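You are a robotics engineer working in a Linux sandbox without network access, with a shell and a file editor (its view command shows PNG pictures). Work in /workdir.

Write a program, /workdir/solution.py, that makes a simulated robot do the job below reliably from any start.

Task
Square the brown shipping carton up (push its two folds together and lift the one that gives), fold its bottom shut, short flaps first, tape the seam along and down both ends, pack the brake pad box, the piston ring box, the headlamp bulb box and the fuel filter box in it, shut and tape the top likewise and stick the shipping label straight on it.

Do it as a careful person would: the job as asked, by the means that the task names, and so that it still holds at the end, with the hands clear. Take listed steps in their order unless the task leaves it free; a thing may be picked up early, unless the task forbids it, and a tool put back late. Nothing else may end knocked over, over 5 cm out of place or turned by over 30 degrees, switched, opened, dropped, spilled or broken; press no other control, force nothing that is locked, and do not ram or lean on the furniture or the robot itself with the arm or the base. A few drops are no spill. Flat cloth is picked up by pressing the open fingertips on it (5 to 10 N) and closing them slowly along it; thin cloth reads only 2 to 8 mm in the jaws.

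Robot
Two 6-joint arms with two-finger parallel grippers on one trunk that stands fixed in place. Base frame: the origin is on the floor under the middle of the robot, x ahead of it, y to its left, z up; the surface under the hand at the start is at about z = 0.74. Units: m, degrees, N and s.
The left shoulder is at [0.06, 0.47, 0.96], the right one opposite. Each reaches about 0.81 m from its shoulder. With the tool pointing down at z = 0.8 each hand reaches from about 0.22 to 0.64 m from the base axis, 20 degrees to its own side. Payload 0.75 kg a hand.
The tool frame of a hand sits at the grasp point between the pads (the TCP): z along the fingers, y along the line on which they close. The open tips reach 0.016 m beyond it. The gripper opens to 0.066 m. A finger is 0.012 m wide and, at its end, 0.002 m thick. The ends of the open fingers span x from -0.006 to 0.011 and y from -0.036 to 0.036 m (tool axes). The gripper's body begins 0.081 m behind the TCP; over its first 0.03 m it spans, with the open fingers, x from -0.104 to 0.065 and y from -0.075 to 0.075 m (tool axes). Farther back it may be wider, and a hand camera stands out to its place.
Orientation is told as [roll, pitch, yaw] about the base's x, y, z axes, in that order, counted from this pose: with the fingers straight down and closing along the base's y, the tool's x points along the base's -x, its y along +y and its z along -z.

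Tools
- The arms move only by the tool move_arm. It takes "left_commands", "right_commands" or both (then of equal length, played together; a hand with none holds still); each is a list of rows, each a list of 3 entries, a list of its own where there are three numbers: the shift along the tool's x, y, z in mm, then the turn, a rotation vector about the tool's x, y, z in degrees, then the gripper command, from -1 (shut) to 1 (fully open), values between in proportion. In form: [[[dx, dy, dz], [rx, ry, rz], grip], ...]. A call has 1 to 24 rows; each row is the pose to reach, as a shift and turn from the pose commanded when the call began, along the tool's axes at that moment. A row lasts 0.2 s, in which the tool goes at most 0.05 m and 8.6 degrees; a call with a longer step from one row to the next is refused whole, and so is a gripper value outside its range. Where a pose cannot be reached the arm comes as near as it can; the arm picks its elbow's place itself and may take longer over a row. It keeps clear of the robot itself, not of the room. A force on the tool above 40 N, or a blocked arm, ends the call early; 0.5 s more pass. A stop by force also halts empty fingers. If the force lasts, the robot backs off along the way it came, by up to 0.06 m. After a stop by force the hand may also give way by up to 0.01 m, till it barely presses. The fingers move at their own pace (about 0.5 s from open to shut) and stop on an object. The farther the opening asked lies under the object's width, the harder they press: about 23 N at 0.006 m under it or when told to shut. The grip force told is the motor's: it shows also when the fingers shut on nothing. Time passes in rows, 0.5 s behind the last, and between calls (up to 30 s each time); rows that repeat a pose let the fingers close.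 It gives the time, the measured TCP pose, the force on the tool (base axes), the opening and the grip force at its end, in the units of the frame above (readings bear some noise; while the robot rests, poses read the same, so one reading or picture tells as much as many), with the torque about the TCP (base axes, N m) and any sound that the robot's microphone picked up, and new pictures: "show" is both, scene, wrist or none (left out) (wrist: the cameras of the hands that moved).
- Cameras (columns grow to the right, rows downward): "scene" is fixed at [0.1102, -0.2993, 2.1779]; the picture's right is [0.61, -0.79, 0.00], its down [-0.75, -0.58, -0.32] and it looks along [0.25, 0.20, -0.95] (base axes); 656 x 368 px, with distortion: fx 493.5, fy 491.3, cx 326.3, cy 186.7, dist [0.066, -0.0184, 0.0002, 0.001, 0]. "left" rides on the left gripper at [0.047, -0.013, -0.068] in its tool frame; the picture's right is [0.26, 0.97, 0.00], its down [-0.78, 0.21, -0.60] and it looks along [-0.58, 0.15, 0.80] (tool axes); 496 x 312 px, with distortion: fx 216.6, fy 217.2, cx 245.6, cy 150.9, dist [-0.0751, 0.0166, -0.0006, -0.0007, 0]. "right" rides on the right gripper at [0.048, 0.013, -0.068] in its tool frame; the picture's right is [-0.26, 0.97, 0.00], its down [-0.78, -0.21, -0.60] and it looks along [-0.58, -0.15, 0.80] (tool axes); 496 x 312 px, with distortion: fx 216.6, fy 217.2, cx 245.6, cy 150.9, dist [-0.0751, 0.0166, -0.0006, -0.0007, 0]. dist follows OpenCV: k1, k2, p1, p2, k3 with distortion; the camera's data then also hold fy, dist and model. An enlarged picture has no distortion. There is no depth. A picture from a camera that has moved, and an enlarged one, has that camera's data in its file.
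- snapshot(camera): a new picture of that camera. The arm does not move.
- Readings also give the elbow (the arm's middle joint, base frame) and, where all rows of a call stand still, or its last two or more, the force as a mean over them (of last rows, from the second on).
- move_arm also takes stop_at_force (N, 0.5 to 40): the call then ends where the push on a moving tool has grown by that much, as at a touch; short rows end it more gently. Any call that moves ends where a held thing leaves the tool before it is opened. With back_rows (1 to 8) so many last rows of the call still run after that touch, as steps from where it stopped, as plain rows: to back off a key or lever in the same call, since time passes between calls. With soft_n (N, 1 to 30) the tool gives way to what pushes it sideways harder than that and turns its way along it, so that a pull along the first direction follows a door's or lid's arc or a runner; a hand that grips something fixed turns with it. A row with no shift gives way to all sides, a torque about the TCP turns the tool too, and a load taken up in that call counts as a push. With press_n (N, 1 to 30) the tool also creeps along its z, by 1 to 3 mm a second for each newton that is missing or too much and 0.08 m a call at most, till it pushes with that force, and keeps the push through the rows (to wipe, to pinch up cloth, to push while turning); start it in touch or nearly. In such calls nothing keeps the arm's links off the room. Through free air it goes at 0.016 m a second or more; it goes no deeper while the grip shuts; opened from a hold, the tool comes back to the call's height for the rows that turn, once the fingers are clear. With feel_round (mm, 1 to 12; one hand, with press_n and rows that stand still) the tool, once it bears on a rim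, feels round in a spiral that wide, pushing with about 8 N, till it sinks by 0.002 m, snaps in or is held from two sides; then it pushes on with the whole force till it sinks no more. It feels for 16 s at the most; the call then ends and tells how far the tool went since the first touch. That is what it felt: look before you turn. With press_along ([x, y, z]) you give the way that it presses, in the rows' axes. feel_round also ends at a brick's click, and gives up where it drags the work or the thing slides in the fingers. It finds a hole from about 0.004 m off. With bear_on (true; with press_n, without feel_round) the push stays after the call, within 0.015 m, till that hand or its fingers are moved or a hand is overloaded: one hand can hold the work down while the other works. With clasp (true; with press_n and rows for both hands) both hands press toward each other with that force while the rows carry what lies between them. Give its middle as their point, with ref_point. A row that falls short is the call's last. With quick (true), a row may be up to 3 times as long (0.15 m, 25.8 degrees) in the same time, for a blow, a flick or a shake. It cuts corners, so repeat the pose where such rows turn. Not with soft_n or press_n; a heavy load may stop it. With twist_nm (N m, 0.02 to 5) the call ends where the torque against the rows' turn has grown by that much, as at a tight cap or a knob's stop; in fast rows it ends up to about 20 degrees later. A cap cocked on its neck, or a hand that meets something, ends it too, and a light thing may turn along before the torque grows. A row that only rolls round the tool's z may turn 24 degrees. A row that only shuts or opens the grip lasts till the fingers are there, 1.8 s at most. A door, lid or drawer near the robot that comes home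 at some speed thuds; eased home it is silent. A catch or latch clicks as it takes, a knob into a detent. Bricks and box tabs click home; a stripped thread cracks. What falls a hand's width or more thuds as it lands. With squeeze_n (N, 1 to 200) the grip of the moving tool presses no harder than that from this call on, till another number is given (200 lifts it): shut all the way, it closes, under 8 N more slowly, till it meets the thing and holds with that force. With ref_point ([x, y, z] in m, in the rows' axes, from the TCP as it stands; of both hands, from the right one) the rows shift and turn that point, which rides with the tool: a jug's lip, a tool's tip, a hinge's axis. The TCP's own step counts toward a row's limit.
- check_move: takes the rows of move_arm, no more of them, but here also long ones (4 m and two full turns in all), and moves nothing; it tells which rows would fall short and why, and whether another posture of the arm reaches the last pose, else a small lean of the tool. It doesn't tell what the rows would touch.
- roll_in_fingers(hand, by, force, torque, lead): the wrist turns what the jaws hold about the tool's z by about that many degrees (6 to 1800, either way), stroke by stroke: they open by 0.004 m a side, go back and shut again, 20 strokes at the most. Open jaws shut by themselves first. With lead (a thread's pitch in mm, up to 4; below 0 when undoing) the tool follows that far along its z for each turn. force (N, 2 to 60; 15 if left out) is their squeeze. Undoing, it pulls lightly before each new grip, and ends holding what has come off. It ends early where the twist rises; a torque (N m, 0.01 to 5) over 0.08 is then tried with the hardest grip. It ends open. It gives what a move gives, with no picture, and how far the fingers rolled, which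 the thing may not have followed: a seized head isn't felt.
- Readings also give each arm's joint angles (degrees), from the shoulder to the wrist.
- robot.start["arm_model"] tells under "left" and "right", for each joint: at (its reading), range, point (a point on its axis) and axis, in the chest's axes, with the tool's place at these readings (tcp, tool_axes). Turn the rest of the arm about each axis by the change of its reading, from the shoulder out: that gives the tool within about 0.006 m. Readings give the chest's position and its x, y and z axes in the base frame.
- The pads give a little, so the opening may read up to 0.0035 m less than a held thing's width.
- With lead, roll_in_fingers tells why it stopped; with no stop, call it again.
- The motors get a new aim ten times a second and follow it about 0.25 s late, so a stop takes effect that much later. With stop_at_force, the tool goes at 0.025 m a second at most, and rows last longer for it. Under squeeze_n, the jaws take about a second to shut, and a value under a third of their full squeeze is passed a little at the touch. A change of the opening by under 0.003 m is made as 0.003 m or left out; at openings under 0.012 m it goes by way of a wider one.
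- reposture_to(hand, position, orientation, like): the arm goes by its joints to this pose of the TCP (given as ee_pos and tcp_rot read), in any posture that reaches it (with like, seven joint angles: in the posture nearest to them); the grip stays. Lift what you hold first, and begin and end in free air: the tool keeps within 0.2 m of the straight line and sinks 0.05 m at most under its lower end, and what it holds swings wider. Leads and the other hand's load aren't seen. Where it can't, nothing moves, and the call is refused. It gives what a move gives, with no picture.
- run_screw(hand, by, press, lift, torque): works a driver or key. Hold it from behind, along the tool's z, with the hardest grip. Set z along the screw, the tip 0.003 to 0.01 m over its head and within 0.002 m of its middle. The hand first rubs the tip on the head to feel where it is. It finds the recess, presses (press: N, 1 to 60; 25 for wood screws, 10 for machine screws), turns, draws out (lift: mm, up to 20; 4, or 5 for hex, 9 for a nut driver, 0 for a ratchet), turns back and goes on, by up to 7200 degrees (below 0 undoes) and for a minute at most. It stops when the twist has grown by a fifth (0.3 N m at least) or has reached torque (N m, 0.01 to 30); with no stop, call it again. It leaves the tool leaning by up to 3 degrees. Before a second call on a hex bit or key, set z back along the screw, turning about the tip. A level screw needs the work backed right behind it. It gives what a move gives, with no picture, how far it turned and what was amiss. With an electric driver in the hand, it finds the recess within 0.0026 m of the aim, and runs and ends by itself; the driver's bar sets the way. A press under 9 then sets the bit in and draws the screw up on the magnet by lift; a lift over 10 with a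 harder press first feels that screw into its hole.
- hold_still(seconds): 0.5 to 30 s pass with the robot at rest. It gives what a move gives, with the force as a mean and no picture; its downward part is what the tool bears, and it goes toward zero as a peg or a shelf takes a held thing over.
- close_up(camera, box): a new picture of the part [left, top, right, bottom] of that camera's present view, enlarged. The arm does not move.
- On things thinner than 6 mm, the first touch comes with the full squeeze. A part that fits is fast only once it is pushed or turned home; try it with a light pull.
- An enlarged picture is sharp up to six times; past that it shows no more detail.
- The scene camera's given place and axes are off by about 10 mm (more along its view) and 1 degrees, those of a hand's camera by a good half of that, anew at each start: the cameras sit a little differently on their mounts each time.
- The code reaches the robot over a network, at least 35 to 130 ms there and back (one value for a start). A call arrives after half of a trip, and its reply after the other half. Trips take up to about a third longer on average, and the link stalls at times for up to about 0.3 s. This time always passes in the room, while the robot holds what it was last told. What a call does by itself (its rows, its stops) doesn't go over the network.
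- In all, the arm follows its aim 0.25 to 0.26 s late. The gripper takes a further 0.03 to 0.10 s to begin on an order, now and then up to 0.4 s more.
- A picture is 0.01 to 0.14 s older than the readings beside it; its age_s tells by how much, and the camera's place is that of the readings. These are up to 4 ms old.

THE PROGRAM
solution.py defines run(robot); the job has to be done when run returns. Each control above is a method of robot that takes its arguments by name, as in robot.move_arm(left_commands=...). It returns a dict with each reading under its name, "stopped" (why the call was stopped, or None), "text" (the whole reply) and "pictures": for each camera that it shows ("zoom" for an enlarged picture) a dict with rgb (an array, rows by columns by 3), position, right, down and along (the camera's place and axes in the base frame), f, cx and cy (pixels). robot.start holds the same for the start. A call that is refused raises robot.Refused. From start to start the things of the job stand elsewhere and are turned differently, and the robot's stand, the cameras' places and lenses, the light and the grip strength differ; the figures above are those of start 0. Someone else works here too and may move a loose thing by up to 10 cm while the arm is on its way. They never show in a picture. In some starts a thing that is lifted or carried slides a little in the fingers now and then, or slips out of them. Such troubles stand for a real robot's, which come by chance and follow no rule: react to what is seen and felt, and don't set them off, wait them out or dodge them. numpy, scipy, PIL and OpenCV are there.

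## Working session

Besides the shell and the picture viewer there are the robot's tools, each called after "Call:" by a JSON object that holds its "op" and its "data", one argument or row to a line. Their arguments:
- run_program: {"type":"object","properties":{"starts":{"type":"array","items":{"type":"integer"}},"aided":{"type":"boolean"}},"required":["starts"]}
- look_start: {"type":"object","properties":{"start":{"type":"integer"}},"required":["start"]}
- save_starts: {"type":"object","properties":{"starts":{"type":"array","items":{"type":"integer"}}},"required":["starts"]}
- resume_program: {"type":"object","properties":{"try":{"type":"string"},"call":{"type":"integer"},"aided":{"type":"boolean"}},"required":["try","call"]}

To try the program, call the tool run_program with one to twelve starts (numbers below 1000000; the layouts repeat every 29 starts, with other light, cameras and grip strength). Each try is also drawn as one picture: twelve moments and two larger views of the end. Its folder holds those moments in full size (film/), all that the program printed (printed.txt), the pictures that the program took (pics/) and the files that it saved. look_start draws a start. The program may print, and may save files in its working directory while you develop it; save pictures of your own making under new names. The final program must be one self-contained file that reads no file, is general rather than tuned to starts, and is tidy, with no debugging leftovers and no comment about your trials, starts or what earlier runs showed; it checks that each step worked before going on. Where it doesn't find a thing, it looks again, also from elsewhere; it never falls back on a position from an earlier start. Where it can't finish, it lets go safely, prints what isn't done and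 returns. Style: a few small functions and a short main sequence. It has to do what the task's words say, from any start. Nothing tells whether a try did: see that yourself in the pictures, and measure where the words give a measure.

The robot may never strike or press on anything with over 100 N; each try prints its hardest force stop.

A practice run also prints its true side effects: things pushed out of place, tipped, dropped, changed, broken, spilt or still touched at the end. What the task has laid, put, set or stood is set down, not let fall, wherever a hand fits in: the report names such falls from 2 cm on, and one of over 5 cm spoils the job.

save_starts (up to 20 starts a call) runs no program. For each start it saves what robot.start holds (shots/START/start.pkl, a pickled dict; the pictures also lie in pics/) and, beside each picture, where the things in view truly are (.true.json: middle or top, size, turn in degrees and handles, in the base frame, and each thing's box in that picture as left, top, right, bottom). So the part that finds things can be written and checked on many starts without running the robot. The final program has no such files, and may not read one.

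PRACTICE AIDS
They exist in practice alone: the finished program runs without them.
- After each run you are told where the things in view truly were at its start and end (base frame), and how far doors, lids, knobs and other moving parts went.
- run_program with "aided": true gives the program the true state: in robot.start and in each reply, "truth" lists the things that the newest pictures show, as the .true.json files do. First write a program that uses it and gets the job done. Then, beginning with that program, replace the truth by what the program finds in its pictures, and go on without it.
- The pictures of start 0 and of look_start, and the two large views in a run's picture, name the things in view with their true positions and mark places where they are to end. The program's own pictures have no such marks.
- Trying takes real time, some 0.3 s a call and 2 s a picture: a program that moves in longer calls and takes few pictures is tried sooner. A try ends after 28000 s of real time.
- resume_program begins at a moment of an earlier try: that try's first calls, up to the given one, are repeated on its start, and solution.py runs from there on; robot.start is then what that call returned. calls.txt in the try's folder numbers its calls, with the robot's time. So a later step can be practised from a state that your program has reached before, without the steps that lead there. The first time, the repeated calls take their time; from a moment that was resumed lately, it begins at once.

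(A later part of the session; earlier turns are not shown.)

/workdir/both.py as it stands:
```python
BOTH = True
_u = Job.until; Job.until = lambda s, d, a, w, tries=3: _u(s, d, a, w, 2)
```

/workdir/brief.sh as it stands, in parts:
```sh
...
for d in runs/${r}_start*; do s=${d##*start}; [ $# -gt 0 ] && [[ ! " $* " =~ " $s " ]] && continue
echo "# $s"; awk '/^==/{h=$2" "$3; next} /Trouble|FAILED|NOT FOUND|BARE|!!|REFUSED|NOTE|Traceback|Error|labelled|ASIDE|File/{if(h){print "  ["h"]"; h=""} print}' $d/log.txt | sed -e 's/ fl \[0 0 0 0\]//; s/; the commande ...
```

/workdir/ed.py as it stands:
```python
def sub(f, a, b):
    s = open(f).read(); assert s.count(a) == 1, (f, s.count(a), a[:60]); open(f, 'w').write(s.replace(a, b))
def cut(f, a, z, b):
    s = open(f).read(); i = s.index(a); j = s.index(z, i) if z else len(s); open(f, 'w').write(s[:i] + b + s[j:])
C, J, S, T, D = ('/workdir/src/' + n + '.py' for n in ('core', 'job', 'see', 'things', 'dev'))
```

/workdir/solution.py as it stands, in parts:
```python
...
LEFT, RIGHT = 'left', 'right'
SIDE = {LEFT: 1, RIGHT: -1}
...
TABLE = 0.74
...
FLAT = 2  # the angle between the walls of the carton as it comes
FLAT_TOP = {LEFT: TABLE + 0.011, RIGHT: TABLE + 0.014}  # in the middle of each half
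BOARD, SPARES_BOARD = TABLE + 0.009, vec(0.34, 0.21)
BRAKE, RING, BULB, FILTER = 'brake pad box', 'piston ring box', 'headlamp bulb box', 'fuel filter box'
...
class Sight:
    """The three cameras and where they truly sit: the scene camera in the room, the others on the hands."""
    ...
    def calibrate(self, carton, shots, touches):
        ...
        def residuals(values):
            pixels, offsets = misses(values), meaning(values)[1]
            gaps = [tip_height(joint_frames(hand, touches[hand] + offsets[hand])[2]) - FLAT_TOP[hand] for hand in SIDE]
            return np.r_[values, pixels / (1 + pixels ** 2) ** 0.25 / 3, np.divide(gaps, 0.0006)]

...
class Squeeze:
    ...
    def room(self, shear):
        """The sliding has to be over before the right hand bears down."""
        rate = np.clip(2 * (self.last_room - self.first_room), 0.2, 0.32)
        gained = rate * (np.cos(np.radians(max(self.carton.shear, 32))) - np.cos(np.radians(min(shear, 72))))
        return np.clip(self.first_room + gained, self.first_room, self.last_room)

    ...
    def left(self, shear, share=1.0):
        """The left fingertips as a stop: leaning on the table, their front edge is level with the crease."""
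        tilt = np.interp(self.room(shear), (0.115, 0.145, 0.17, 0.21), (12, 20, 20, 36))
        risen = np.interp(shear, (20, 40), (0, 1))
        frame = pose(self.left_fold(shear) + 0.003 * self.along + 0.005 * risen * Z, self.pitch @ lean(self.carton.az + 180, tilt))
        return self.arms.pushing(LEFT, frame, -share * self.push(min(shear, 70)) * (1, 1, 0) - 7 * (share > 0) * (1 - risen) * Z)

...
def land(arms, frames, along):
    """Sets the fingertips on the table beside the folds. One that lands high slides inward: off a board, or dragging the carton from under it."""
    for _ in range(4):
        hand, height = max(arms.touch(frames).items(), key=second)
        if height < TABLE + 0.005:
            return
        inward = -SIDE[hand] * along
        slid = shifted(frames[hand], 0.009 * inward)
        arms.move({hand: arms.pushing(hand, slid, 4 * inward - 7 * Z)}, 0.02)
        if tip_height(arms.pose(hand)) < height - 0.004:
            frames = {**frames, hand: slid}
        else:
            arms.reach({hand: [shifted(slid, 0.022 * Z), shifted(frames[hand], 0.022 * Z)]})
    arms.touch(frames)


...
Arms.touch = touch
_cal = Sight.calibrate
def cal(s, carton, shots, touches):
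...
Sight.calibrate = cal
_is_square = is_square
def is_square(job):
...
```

Call:
{"op": "run_program", "data": {
  "starts": [127,132,56,130],
  "aided": true
}}

```text
start 127: the program ran to its end; ended at 320 s after 162 calls; force stops 0; side effects: none; picture: runs/156_start127/film.png
truly, at the start (base frame, m): brake pad box middle [0.664, -0.362, 0.764], turned -178.0 degrees; brown shipping carton inside top [0.387, 0.086, 0.828], turned -85.0 degrees; piston ring box middle [0.653, -0.263, 0.76], turned -171.0 degrees; headlamp bulb box middle [0.515, -0.378, 0.769], turned -173.0 degrees; fuel filter box middle [0.504, -0.279, 0.768], turned -176.0 degrees; shipping label middle [0.505, 0.572, 0.824], turned -90.0 degrees; brown shipping carton left bottom flap middle [0.339, 0.117, 0.749], turned to 0.0 degrees (shut 90.0, open 0.0); brown shipping carton front bottom flap middle [0.338, 0.081, 0.742], turned to 0.0 degrees (shut 90.0, open 0.0); brown shipping carton left wall middle [0.428, 0.125, 0.749], turned to 2.0 degrees (shut 90.0, open 0.0); orange work t-shirt middle [0.482, -0.693, 0.788], its own corners (two of the hem, then the upper outer ends) [[0.481, -0.565, 0.754], [0.507, -0.701, 0.746], [0.36, -0.59, 0.745], [0.547, -0.614, 0.745]], the middle of its top edge [0.453, -0.822, 0.749], 13% lying open; brown shipping carton left top flap middle [0.518, 0.133, 0.749], turned to 0.0 degrees (shut 90.0, open 0.0); laundry basket middle [0.465, -0.695, 0.782], turned -90.0 degrees; brown shipping carton front top flap middle [0.525, 0.099, 0.742], turned to 0.0 degrees (shut 90.0, open 0.0); brown shipping carton back bottom flap middle [0.354, -0.088, 0.752], turned to 0.0 degrees (shut 90.0, open 0.0); brown shipping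 carton back wall middle [0.447, -0.079, 0.752], turned to 178.0 degrees (shut 90.0, open 0.0); brown shipping carton back top flap middle [0.541, -0.071, 0.752], turned to 0.0 degrees (shut 90.0, open 0.0)
truly, at the end (base frame, m): brown shipping carton middle [0.447, 0.006, 0.742], turned -88.0 degrees; brake pad box middle [0.664, -0.362, 0.764], turned -178.0 degrees; brown shipping carton inside top [0.402, 0.004, 0.828], turned -88.0 degrees; piston ring box middle [0.653, -0.263, 0.76], turned -171.0 degrees; headlamp bulb box middle [0.515, -0.378, 0.769], turned -173.0 degrees; fuel filter box middle [0.504, -0.279, 0.768], turned -176.0 degrees; shipping label middle [0.505, 0.572, 0.824], turned -90.0 degrees; brown shipping carton left wall middle [0.441, 0.129, 0.829], turned to 90.5 degrees (shut 90.0, open 0.0); brown shipping carton back bottom flap middle [0.353, 0.004, 0.915], turned to 0.1 degrees (shut 90.0, open 0.0); brown shipping carton left bottom flap middle [0.351, 0.124, 0.829], turned to 1.2 degrees (shut 90.0, open 0.0); brown shipping carton left top flap middle [0.531, 0.133, 0.829], turned to 0.0 degrees (shut 90.0, open 0.0); brown shipping carton right bottom flap middle [0.362, -0.119, 0.829], turned to -0.0 degrees (shut 90.0, open 0.0); red tape gun middle [0.444, 0.425, 0.778], turned 0.0 degrees; brown shipping carton back wall middle [0.446, 0.008, 0.915], turned to 89.5 degrees (shut 90.0, open 0.0); brown shipping carton right wall middle [0.452, -0.115, 0.829], turned to 90.5 degrees (shut 90.0, open 0.0); tape board middle [0.445, 0.49, 0.75], turned -90.0 degrees
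truly, parts that move: brown shipping carton left bottom flap turns from 90 (shut) to 0 (open) degrees: 0 at the start, 0 to 3.7 on the way, 1.2 at the end; brown shipping carton front bottom flap turns from 90 (shut) to 0 (open) degrees: 0 at the start, 0 to 0.7 on the way, 0.7 at the end; brown shipping carton left wall turns from 90 (shut) to 0 (open) degrees: 2 at the start, 2 to 135 on the way, 90.5 at the end; brown shipping carton left top flap turns from 90 (shut) to 0 (open) degrees: 0 at the start, 0 to 0 on the way, 0 at the end; brown shipping carton front top flap turns from 90 (shut) to 0 (open) degrees: 0 at the start, 0 to 0.3 on the way, 0.3 at the end; brown shipping carton back bottom flap turns from 90 (shut) to 0 (open) degrees: 0 at the start, 0 to 0.1 on the way, 0.1 at the end; brown shipping carton back wall turns from 90 (shut) to 0 (open) degrees: 178 at the start, 45 to 178 on the way, 89.5 at the end; brown shipping carton back top flap turns from 90 (shut) to 0 (open) degrees: 0 at the start, 0 to 0.1 on the way, 0.1 at the end

start 132: the program ran to its end; ended at 293 s after 157 calls; force stops 0; side effects: none; picture: runs/156_start132/film.png
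truly, at the start (base frame, m): brake pad box middle [0.452, -0.417, 0.764], turned 99.0 degrees; brown shipping carton inside top [0.327, 0.12, 0.828], turned -79.0 degrees; piston ring box middle [0.549, -0.394, 0.76], turned 106.0 degrees; headlamp bulb box middle [0.417, -0.271, 0.769], turned 104.0 degrees; fuel filter box middle [0.515, -0.248, 0.768], turned 101.0 degrees; shipping label middle [0.514, 0.558, 0.824], turned -86.0 degrees; brown shipping carton left wall middle [0.364, 0.163, 0.749], turned to 2.0 degrees (shut 90.0, open 0.0); brown shipping carton left bottom flap middle [0.276, 0.146, 0.749], turned to 0.0 degrees (shut 90.0, open 0.0); brown shipping carton front bottom flap middle [0.279, 0.11, 0.742], turned to 0.0 degrees (shut 90.0, open 0.0); brown shipping carton left top flap middle [0.453, 0.179, 0.749], turned to 0.0 degrees (shut 90.0, open 0.0); brown shipping carton front top flap middle [0.463, 0.146, 0.742], turned to 0.0 degrees (shut 90.0, open 0.0); brown shipping carton back bottom flap middle [0.311, -0.056, 0.752], turned to 0.0 degrees (shut 90.0, open 0.0); brown shipping carton back wall middle [0.403, -0.039, 0.752], turned to 178.0 degrees (shut 90.0, open 0.0); spares board middle [0.481, -0.322, 0.75], turned 13.0 degrees; brown shipping carton back top flap middle [0.495, -0.021, 0.752], turned to 0.0 degrees (shut 90.0, open 0.0); red tape gun middle [0.462, 0.407, 0.778], turned 4.0 degrees
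truly, at the end (base frame, m): brown shipping carton middle [0.374, 0.164, 0.742], turned -80.0 degrees; brake pad box middle [0.452, -0.417, 0.764], turned 99.0 degrees; brown shipping carton inside top [0.33, 0.156, 0.828], turned -80.0 degrees; piston ring box middle [0.549, -0.394, 0.76], turned 106.0 degrees; headlamp bulb box middle [0.417, -0.271, 0.769], turned 104.0 degrees; fuel filter box middle [0.515, -0.248, 0.768], turned 101.0 degrees; shipping label middle [0.514, 0.558, 0.824], turned -86.0 degrees; brown shipping carton back wall middle [0.403, -0.004, 0.752], turned to 178.0 degrees (shut 90.0, open 0.0); brown shipping carton back bottom flap middle [0.31, -0.02, 0.751], turned to 0.2 degrees (shut 90.0, open 0.0); spares board middle [0.481, -0.323, 0.75], turned 13.0 degrees; brown shipping carton back top flap middle [0.495, 0.012, 0.751], turned to 0.2 degrees (shut 90.0, open 0.0); brown shipping carton left bottom flap middle [0.279, 0.183, 0.749], turned to 0.1 degrees (shut 90.0, open 0.0); brown shipping carton left wall middle [0.368, 0.198, 0.749], turned to 2.0 degrees (shut 90.0, open 0.0); red tape gun middle [0.462, 0.407, 0.778], turned 4.0 degrees; brown shipping carton front bottom flap middle [0.281, 0.148, 0.742], turned to 0.0 degrees (shut 90.0, open 0.0); brown shipping carton left top flap middle [0.456, 0.214, 0.749], turned to 0.0 degrees (shut 90.0, open 0.0)
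truly, parts that move: brown shipping carton left wall turns from 90 (shut) to 0 (open) degrees: 2 at the start, 2 to 2 on the way, 2 at the end; brown shipping carton left bottom flap turns from 90 (shut) to 0 (open) degrees: 0 at the start, 0 to 0.1 on the way, 0.1 at the end; brown shipping carton front bottom flap turns from 90 (shut) to 0 (open) degrees: 0 at the start, 0 to 0.1 on the way, 0 at the end; brown shipping carton left top flap turns from 90 (shut) to 0 (open) degrees: 0 at the start, 0 to 0 on the way, 0 at the end; brown shipping carton front top flap turns from 90 (shut) to 0 (open) degrees: 0 at the start, 0 to 0.4 on the way, 0.3 at the end; brown shipping carton back bottom flap turns from 90 (shut) to 0 (open) degrees: 0 at the start, 0 to 0.2 on the way, 0.2 at the end; brown shipping carton back wall turns from 90 (shut) to 0 (open) degrees: 178 at the start, 178 to 178 on the way, 178 at the end; brown shipping carton back top flap turns from 90 (shut) to 0 (open) degrees: 0 at the start, 0 to 0.2 on the way, 0.2 at the end

start 56: the program ran to its end; ended at 320 s after 168 calls; force stops 0; side effects: none; picture: runs/156_start56/film.png
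truly, at the start (base frame, m): brake pad box middle [0.511, -0.202, 0.764], turned -38.0 degrees; brown shipping carton inside top [0.438, 0.194, 0.828], turned -90.0 degrees; piston ring box middle [0.455, -0.285, 0.76], turned -31.0 degrees; headlamp bulb box middle [0.635, -0.287, 0.769], turned -33.0 degrees; fuel filter box middle [0.578, -0.37, 0.768], turned -36.0 degrees; shipping label middle [0.605, 0.572, 0.824], turned -90.0 degrees; brown shipping carton left bottom flap middle [0.392, 0.23, 0.749], turned to 0.0 degrees (shut 90.0, open 0.0); brown shipping carton front bottom flap middle [0.388, 0.195, 0.742], turned to 0.0 degrees (shut 90.0, open 0.0); brown shipping carton left wall middle [0.482, 0.229, 0.749], turned to 2.0 degrees (shut 90.0, open 0.0); brown shipping carton back bottom flap middle [0.387, 0.025, 0.752], turned to 0.0 degrees (shut 90.0, open 0.0); brown shipping carton back wall middle [0.481, 0.024, 0.752], turned to 178.0 degrees (shut 90.0, open 0.0); brown shipping carton left top flap middle [0.572, 0.229, 0.749], turned to 0.0 degrees (shut 90.0, open 0.0); brown shipping carton front top flap middle [0.576, 0.194, 0.742], turned to 0.0 degrees (shut 90.0, open 0.0); red tape gun middle [0.543, 0.426, 0.778], turned 0.0 degrees; spares board middle [0.553, -0.292, 0.75], turned -124.0 degrees; brown shipping carton back top flap middle [0.575, 0.024, 0.752], turned to 0.0 degrees (shut 90.0, open 0.0)
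truly, at the end (base frame, m): brown shipping carton middle [0.444, 0.05, 0.742], turned -84.0 degrees; brake pad box middle [0.511, -0.202, 0.764], turned -38.0 degrees; piston ring box middle [0.455, -0.285, 0.76], turned -31.0 degrees; headlamp bulb box middle [0.635, -0.287, 0.769], turned -33.0 degrees; fuel filter box middle [0.578, -0.37, 0.768], turned -36.0 degrees; shipping label middle [0.605, 0.572, 0.824], turned -90.0 degrees; brown shipping carton left wall middle [0.432, 0.171, 0.829], turned to 89.9 degrees (shut 90.0, open 0.0); brown shipping carton back bottom flap middle [0.351, 0.04, 0.915], turned to 0.2 degrees (shut 90.0, open 0.0); brown shipping carton left bottom flap middle [0.343, 0.161, 0.829], turned to 1.2 degrees (shut 90.0, open 0.0); brown shipping carton left top flap middle [0.522, 0.18, 0.829], turned to 0.0 degrees (shut 90.0, open 0.0); brown shipping carton right bottom flap middle [0.367, -0.081, 0.828], turned to -0.1 degrees (shut 90.0, open 0.0); brown shipping carton back wall middle [0.444, 0.05, 0.915], turned to 90.1 degrees (shut 90.0, open 0.0); red tape gun middle [0.543, 0.426, 0.778], turned 0.0 degrees; brown shipping carton right wall middle [0.456, -0.072, 0.829], turned to 89.9 degrees (shut 90.0, open 0.0); brown shipping carton back top flap middle [0.538, 0.059, 0.915], turned to 0.2 degrees (shut 90.0, open 0.0); tape board middle [0.545, 0.49, 0.75], turned -90.0 degrees
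truly, parts that move: brown shipping carton left bottom flap turns from 90 (shut) to 0 (open) degrees: 0 at the start, 0 to 2.9 on the way, 1.2 at the end; brown shipping carton front bottom flap turns from 90 (shut) to 0 (open) degrees: 0 at the start, 0 to 0.4 on the way, 0.4 at the end; brown shipping carton left wall turns from 90 (shut) to 0 (open) degrees: 2 at the start, 2 to 135 on the way, 89.9 at the end; brown shipping carton back bottom flap turns from 90 (shut) to 0 (open) degrees: 0 at the start, 0 to 0.2 on the way, 0.2 at the end; brown shipping carton back wall turns from 90 (shut) to 0 (open) degrees: 178 at the start, 45 to 178 on the way, 90.1 at the end; brown shipping carton left top flap turns from 90 (shut) to 0 (open) degrees: 0 at the start, 0 to 0 on the way, 0 at the end; brown shipping carton front top flap turns from 90 (shut) to 0 (open) degrees: 0 at the start, 0 to 0.5 on the way, 0.5 at the end; brown shipping carton back top flap turns from 90 (shut) to 0 (open) degrees: 0 at the start, 0 to 0.2 on the way, 0.2 at the end

start 130: the program ran to its end; ended at 269 s after 130 calls; force stops 0; side effects: none; picture: runs/156_start130/film.png
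truly, at the start (base frame, m): brake pad box middle [0.339, -0.423, 0.764], turned 15.0 degrees; brown shipping carton inside top [0.361, -0.004, 0.828], turned -77.0 degrees; piston ring box middle [0.37, -0.517, 0.76], turned 22.0 degrees; headlamp bulb box middle [0.481, -0.375, 0.769], turned 19.0 degrees; fuel filter box middle [0.513, -0.47, 0.768], turned 17.0 degrees; shipping label middle [0.51, 0.419, 0.824], turned -87.0 degrees; brown shipping carton left wall middle [0.396, 0.04, 0.749], turned to 2.0 degrees (shut 90.0, open 0.0); brown shipping carton left bottom flap middle [0.309, 0.019, 0.749], turned to 0.0 degrees (shut 90.0, open 0.0); brown shipping carton front bottom flap middle [0.313, -0.016, 0.742], turned to 0.0 degrees (shut 90.0, open 0.0); brown shipping carton left top flap middle [0.484, 0.061, 0.749], turned to 0.0 degrees (shut 90.0, open 0.0); brown shipping carton front top flap middle [0.496, 0.028, 0.742], turned to 0.0 degrees (shut 90.0, open 0.0); red tape gun middle [0.455, 0.27, 0.778], turned 3.0 degrees; brown shipping carton back wall middle [0.444, -0.159, 0.752], turned to 178.0 degrees (shut 90.0, open 0.0); brown shipping carton back bottom flap middle [0.352, -0.181, 0.752], turned to 0.0 degrees (shut 90.0, open 0.0); spares board middle [0.435, -0.443, 0.75], turned -71.0 degrees; brown shipping carton back top flap middle [0.535, -0.138, 0.752], turned to 0.0 degrees (shut 90.0, open 0.0)
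truly, at the end (base frame, m): brown shipping carton middle [0.43, -0.062, 0.742], turned -80.0 degrees; brake pad box middle [0.339, -0.423, 0.764], turned 15.0 degrees; brown shipping carton inside top [0.386, -0.07, 0.828], turned -80.0 degrees; piston ring box middle [0.37, -0.517, 0.76], turned 22.0 degrees; headlamp bulb box middle [0.481, -0.375, 0.769], turned 19.0 degrees; fuel filter box middle [0.513, -0.47, 0.768], turned 17.0 degrees; shipping label middle [0.51, 0.419, 0.824], turned -87.0 degrees; brown shipping carton left wall middle [0.408, 0.058, 0.829], turned to 90.2 degrees (shut 90.0, open 0.0); brown shipping carton back bottom flap middle [0.337, -0.078, 0.915], turned to 0.0 degrees (shut 90.0, open 0.0); brown shipping carton left bottom flap middle [0.32, 0.042, 0.829], turned to 0.8 degrees (shut 90.0, open 0.0); red tape gun middle [0.455, 0.27, 0.778], turned 3.0 degrees; brown shipping carton left top flap middle [0.497, 0.074, 0.829], turned to 0.0 degrees (shut 90.0, open 0.0); brown shipping carton right bottom flap middle [0.363, -0.198, 0.829], turned to 0.0 degrees (shut 90.0, open 0.0); brown shipping carton back wall middle [0.43, -0.061, 0.915], turned to 89.8 degrees (shut 90.0, open 0.0); tape board middle [0.454, 0.335, 0.75], turned -87.0 degrees; brown shipping carton right wall middle [0.451, -0.182, 0.829], turned to 90.2 degrees (shut 90.0, open 0.0)
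truly, parts that move: brown shipping carton left wall turns from 90 (shut) to 0 (open) degrees: 2 at the start, 2 to 135 on the way, 90.2 at the end; brown shipping carton left bottom flap turns from 90 (shut) to 0 (open) degrees: 0 at the start, 0 to 0.8 on the way, 0.8 at the end; brown shipping carton front bottom flap turns from 90 (shut) to 0 (open) degrees: 0 at the start, 0 to 1.1 on the way, 1 at the end; brown shipping carton left top flap turns from 90 (shut) to 0 (open) degrees: 0 at the start, 0 to 0 on the way, 0 at the end; brown shipping carton front top flap turns from 90 (shut) to 0 (open) degrees: 0 at the start, 0 to 0.1 on the way, 0.1 at the end; brown shipping carton back wall turns from 90 (shut) to 0 (open) degrees: 178 at the start, 45 to 178 on the way, 89.8 at the end; brown shipping carton back bottom flap turns from 90 (shut) to 0 (open) degrees: 0 at the start, 0 to 0 on the way, 0 at the end; brown shipping carton back top flap turns from 90 (shut) to 0 (open) degrees: 0 at the start, 0 to 0 on the way, 0 at the end
```

```bash
cd /workdir && for s in 127 132 56 130; do echo "# $s"; grep -E "touch|with|offsets|gun" runs/156_start$s/log.txt | head -7 | sed -e 's/  */ /g; s/\[ /[/g' | cut -c1-140; done; for s in 132 56; do echo "# $s"; awk '/== 1/{p=1} p' runs/156_start$s/log.txt | sed -e 's/ fl \[0 0 0 0\]//; s/  */ /g; s/\[ /[/g; s/ g0//g; s/ lying//' | cut -c1-130 | head -42; done
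```

```text
# 127
 touch l 8.8 F12
 touch r 10.7 F25
 without touch [0.1 -0.7 -0.1 1.2 -1.7 2.4] [0.2 -0.3 0.5 -3.6 -0.7 -1.5] [5 -2] [448 -3]
 with [446 1]
 75 tape gun [359 405] 0 m 28 err [9 -3 0] 0
 offsets [-0.1 -0. -0.3 1.2 -1.4 2.4] [0.5 -0.6 0.7 -3.6 -0.8 -1.5]
 touch l 15.5 F10
# 132
 touch l 10.7 F15
 touch r 5.5 F6
 without touch [-0.1 -0.2 0.2 -0.7 0.5 -3.2] [-1.1 -0.4 -0.1 5.4 -0.7 0.9] [0 -3] [387 49]
 with [388 50]
 72 tape gun [368 389] 5 m 26 err [-2 5 0] 1
 offsets [-0.3 -0.2 0.2 -0.7 0.5 -3.2] [-1.2 -0.9 0.3 5.4 -1. 0.8]
 touch l 15.1 F10
# 56
 touch l 9.5 F12
 touch r 10.2 F15
 without touch [1. -0.2 0.2 -0.3 -1.1 -4.1] [-0.1 -0.2 0.1 -2.1 2.9 0. ] [0 -4] [480 104]
 with [483 106]
 70 tape gun [453 406] 1 m 28 err [3 -2 0] 0
 offsets [0.7 -0.2 0.2 -0.3 -1.1 -4.2] [-0.1 -0.5 0.4 -2.1 2.7 0. ]
 touch l 13.7 F6
# 130
 touch l 9.0 F11
 touch r 9.5 F13
 without touch [1.6 -0.4 0.3 -3.3 -0.9 1.5] [-0.9 -0.1 -0.1 2.1 0.9 0.9] [0 -4] [424 -77]
 with [425 -76]
 72 tape gun [366 250] 3 m 28 err [4 1 0] 0
 offsets [1.4 -0.3 0.3 -3.3 -0.9 1.5] [-0.9 -0.6 0.2 2.1 0.7 0.9]
 touch l 15.8 F11
# 132
== 1 square_up 74 t=189
 76 (0.388,0.050) az 101 sh 2 m 34 
 78 L [409 -162 300] F[0 -2 0] R [-615 -40 315] F[0 -1 -3] (0.387,0.044) az 101 sh 2 
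 81 L [30 4 9] F[4 3 10] R [-614 -42 317] F[0 -2 -1] (0.387,0.044) az 100 sh 2 
 touch l 15.1 F10
 83 L [31 5 9] F[-9 -3 8] (0.378,0.062) az 100 sh 2 
 85 L [33 7 51] F[-1 0 -3] (0.377,0.063) az 100 sh 2 
 88 (0.379,0.068) az 100 sh 2 m 35 gauge [2. 5. 0.]
 90 L [116 -221 340] F[-2 -2 -1] 
 97 reached L [219 0 15] F[-1 0 3] R [-210 -6 16] F[1 -1 3] 
 100 L [224 4 -2] F[-1 0 2] R [-208 -1 0] F[1 3 11] 
 touch l 3.9 F2 r 6.0 F11
 102 
 107 reached R [-210 -8 19] F[-3 4 0] 
 109 R [-207 -6 -1] F[-4 6 14] 
 touch l 2.8 F1 r 4.5 F14
 111 L [212 7 -2] F[8 1 1] R [-201 -5 2] F[-9 5 1] (0.378,0.072) az 100 sh 2 
 113 R [-201 -6 10] F[-7 0 -5] (0.377,0.071) az 99 sh 2 tilt 0.6 z 0.752 
 115 L [211 7 -1] F[19 3 2] R [-201 -5 14] F[-16 0 -5] (0.379,0.072) az 99 sh 2 tilt 0.9 z 0.755 
 117 R [-198 -5 75] F[-18 0 -1] (0.384,0.074) az 101 sh 2 tilt 1.4 z 0.786 
 119 L [214 6 5] F[-3 -2 -4] R [-214 -8 13] F[1 -1 2] (0.381,0.072) az 100 sh 2 
Trouble in trying to square the carton up: the folds did not give
 121 L [227 20 189] F[0 -1 -4] 
 123 R [-230 7 189] F[0 -1 -4] 
 127 (0.382,0.077) az 100 sh 2 m 35 
 129 L [247 42 349] F[-1 -1 -1] R [-233 15 310] F[0 -1 -3] 
 136 reached L [219 -1 17] F[-1 -1 3] R [-210 -5 17] F[0 -1 3] 
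 139 L [225 3 -2] F[0 0 2] R [-212 0 -1] F[-1 2 13] 
 touch l 3.9 F2 r 4.5 F13
 141 L [212 12 -2] F[8 3 2] R [-201 4 3] F[-8 4 -1] (0.384,0.078) az 99 sh 2 tilt 0.7 z 0.748 
 143 R [-201 5 16] F[-5 0 -4] (0.384,0.079) az 99 sh 2 tilt 0.6 z 0.754 
 145 L [211 11 -1] F[17 2 1] R [-201 5 18] F[-17 1 -5] (0.386,0.080) az 99 sh 2 tilt 0.8 z 0.756 
 147 L [207 12 0] F[16 2 -4] R [-197 5 80] F[-16 0 -2] (0.390,0.084) az 99 sh 2 tilt 1.4 z 0.787 
 149 L [216 11 6] F[-2 -3 -4] R [-216 2 18] F[-1 -1 2] (0.389,0.080) az 100 sh 2 
Trouble in trying to square the carton up: the folds did not give
 151 L [229 25 190] F[-1 0 -4] 
 153 R [-232 17 194] F[0 0 -4] 
 157 (0.390,0.086) az 100 sh 2 m 35 
FAILED could not square the carton up
== end call 157 t 286.7
# 56
== 1 square_up 72 t=186
 74 (0.484,0.108) az 89 sh 2 m 32 
 76 L [221 28 477] F[0 0 -2] R [-611 -91 532] F[0 0 -3] (0.482,0.110) az 90 sh 2 
 79 L [-5 20 8] F[1 1 6] R [-611 -92 534] F[0 -7 7] (0.483,0.111) az 90 sh 2 
 touch l 13.7 F6
 81 L [-4 21 8] F[-3 -8 8] (0.428,0.095) az 96 sh 2 
 83 L [-1 25 49] F[0 -1 -4] 
 86 (0.429,0.092) az 95 sh 2 m 27 gauge [2. -3. -0.]
 88 L [157 -120 368] F[-2 -1 -3] (0.427,0.095) az 95 sh 2 
 95 reached L [211 -1 15] F[-1 -2 3] R [-219 -2 17] F[0 1 2] (0.428,0.095) az 96 sh 2 
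 98 L [216 5 -3] F[0 -1 2] R [-223 1 -1] F[-3 3 14] 
 touch l 2.7 F2 r 4.6 F14
 100 L [204 10 -3] F[9 6 4] R [-212 4 3] F[-9 5 1] (0.429,0.101) az 95 sh 2 
 102 L [204 10 -3] F[9 2 3] R [-212 4 7] F[-8 0 -5] (0.428,0.100) az 95 sh 2 
 104 R [-211 4 12] F[-17 0 -4] (0.430,0.102) az 95 sh 2 
 106 L [201 10 -3] F[16 2 -4] R [-209 5 73] F[-14 -1 -2] (0.434,0.107) az 96 sh 2 
 108 L [208 7 3] F[-2 -4 -4] R [-223 2 14] F[1 -1 3] (0.432,0.101) az 96 sh 2 
Trouble in trying to square the carton up: the folds did not give
 110 L [220 21 185] F[0 1 -5] 
 112 R [-239 17 188] F[0 0 -4] 
 115 (0.433,0.098) az 96 sh 2 m 31 
 117 L [220 20 188] F[-1 -1 -2] R [-279 80 483] F[3 -4 3] 
 124 reached L [212 0 16] F[-1 -2 1] R [-218 -3 17] F[0 1 3] 
 127 L [216 5 -3] F[0 -1 2] R [-221 1 -1] F[-4 6 12] 
 touch l 2.6 F2 r 5.1 F12
 129 
 134 reached R [-219 -6 19] F[0 -1 -3] (0.432,0.102) az 95 sh 2 
 136 R [-219 -6 -1] F[-4 3 16] 
 touch l 2.2 F1 r 4.4 F16
 138 L [204 10 -4] F[8 2 2] R [-212 -4 5] F[-11 5 0] (0.434,0.108) az 96 sh 2 
 140 R [-211 -5 10] F[-8 -1 -6] (0.432,0.107) az 95 sh 2 
 142 R [-211 -5 9] F[-17 0 -3] (0.433,0.109) az 96 sh 8 
 144 L [193 8 -44] F[15 3 -3] R [-201 -5 40] F[-12 -1 2] (0.435,0.118) az 96 sh 32 
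 146 L [134 8 -75] F[10 4 2] R [-150 -5 84] F[-10 5 14] (0.445,0.013) az 93 sh 84 
 148 R [-147 -7 86] F[-18 10 19] (0.445,0.015) az 93 sh 85 fl [0 3 0 0] 
 150 R [-145 -7 87] F[-5 -2 21] (0.447,0.016) az 95 sh 86 tilt 0.6 z 0.834 fl [0 2 0 0] 
 152 L [281 9 86] F[0 -2 -3] R [-140 -5 88] F[-3 -4 19] (0.445,0.020) az 95 sh 86 fl [0 2 0 0] 
 154 R [-95 -2 43] F[-10 6 2] (0.438,0.107) az 96 sh 135 fl [0 1 0 0] 
 156 (0.439,0.107) az 96 sh 135 fl [0 1 0 0] 
 158 R [-41 -3 143] F[2 -2 -3] (0.444,0.050) az 96 sh 90 fl [0 1 0 0] 
 161 (0.447,0.031) az 96 sh 102 fl [6 0 0 0] m 26 !! TRUE (0.445,0.050) az 96 sh 90 lying fl [0 1 0 0]
 163 R [-318 -48 489] F[3 -3 3] g66 (0.445,0.050) az 96 sh 90 fl [0 1 0 0] 
```

```bash
cd /workdir && python3 - <<'E'
from ed import *
sub(T, "FLAT_TOP = {LEFT: TABLE + 0.011, RIGHT: TABLE + 0.014}  # in the middle of each half\n", "FLAT_TOP = TABLE + 0.011  # its height under a fingertip in the middle of either half\n")
sub(S, "- FLAT_TOP[hand] for hand in SIDE]", "- FLAT_TOP for hand in SIDE]")
sub(J, "if height < TABLE + 0.005:", "if height < TABLE + 0.0065:")
sub(J, "        tilt = np.interp(self.room(shear), (0.115, 0.145, 0.17, 0.21), (12, 20, 20, 36))\n", "        tilt = min(np.interp(self.room(shear), (0.115, 0.145, 0.17, 0.21), (12, 20, 20, 36)), np.interp(shear, (34, 60), (20, 36)))\n")
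cut(D, "_cal = Sight.calibrate", "_is_square = is_square", "")
E
echo "_u = Job.until; Job.until = lambda s, d, a, w, tries=3: _u(s, d, a, w, 3)" > both.py; ./b.py -l 1 -v square_up -x both.py && python3 -c "exec(open('solution.py').read())"
```

```text
(no output)
```

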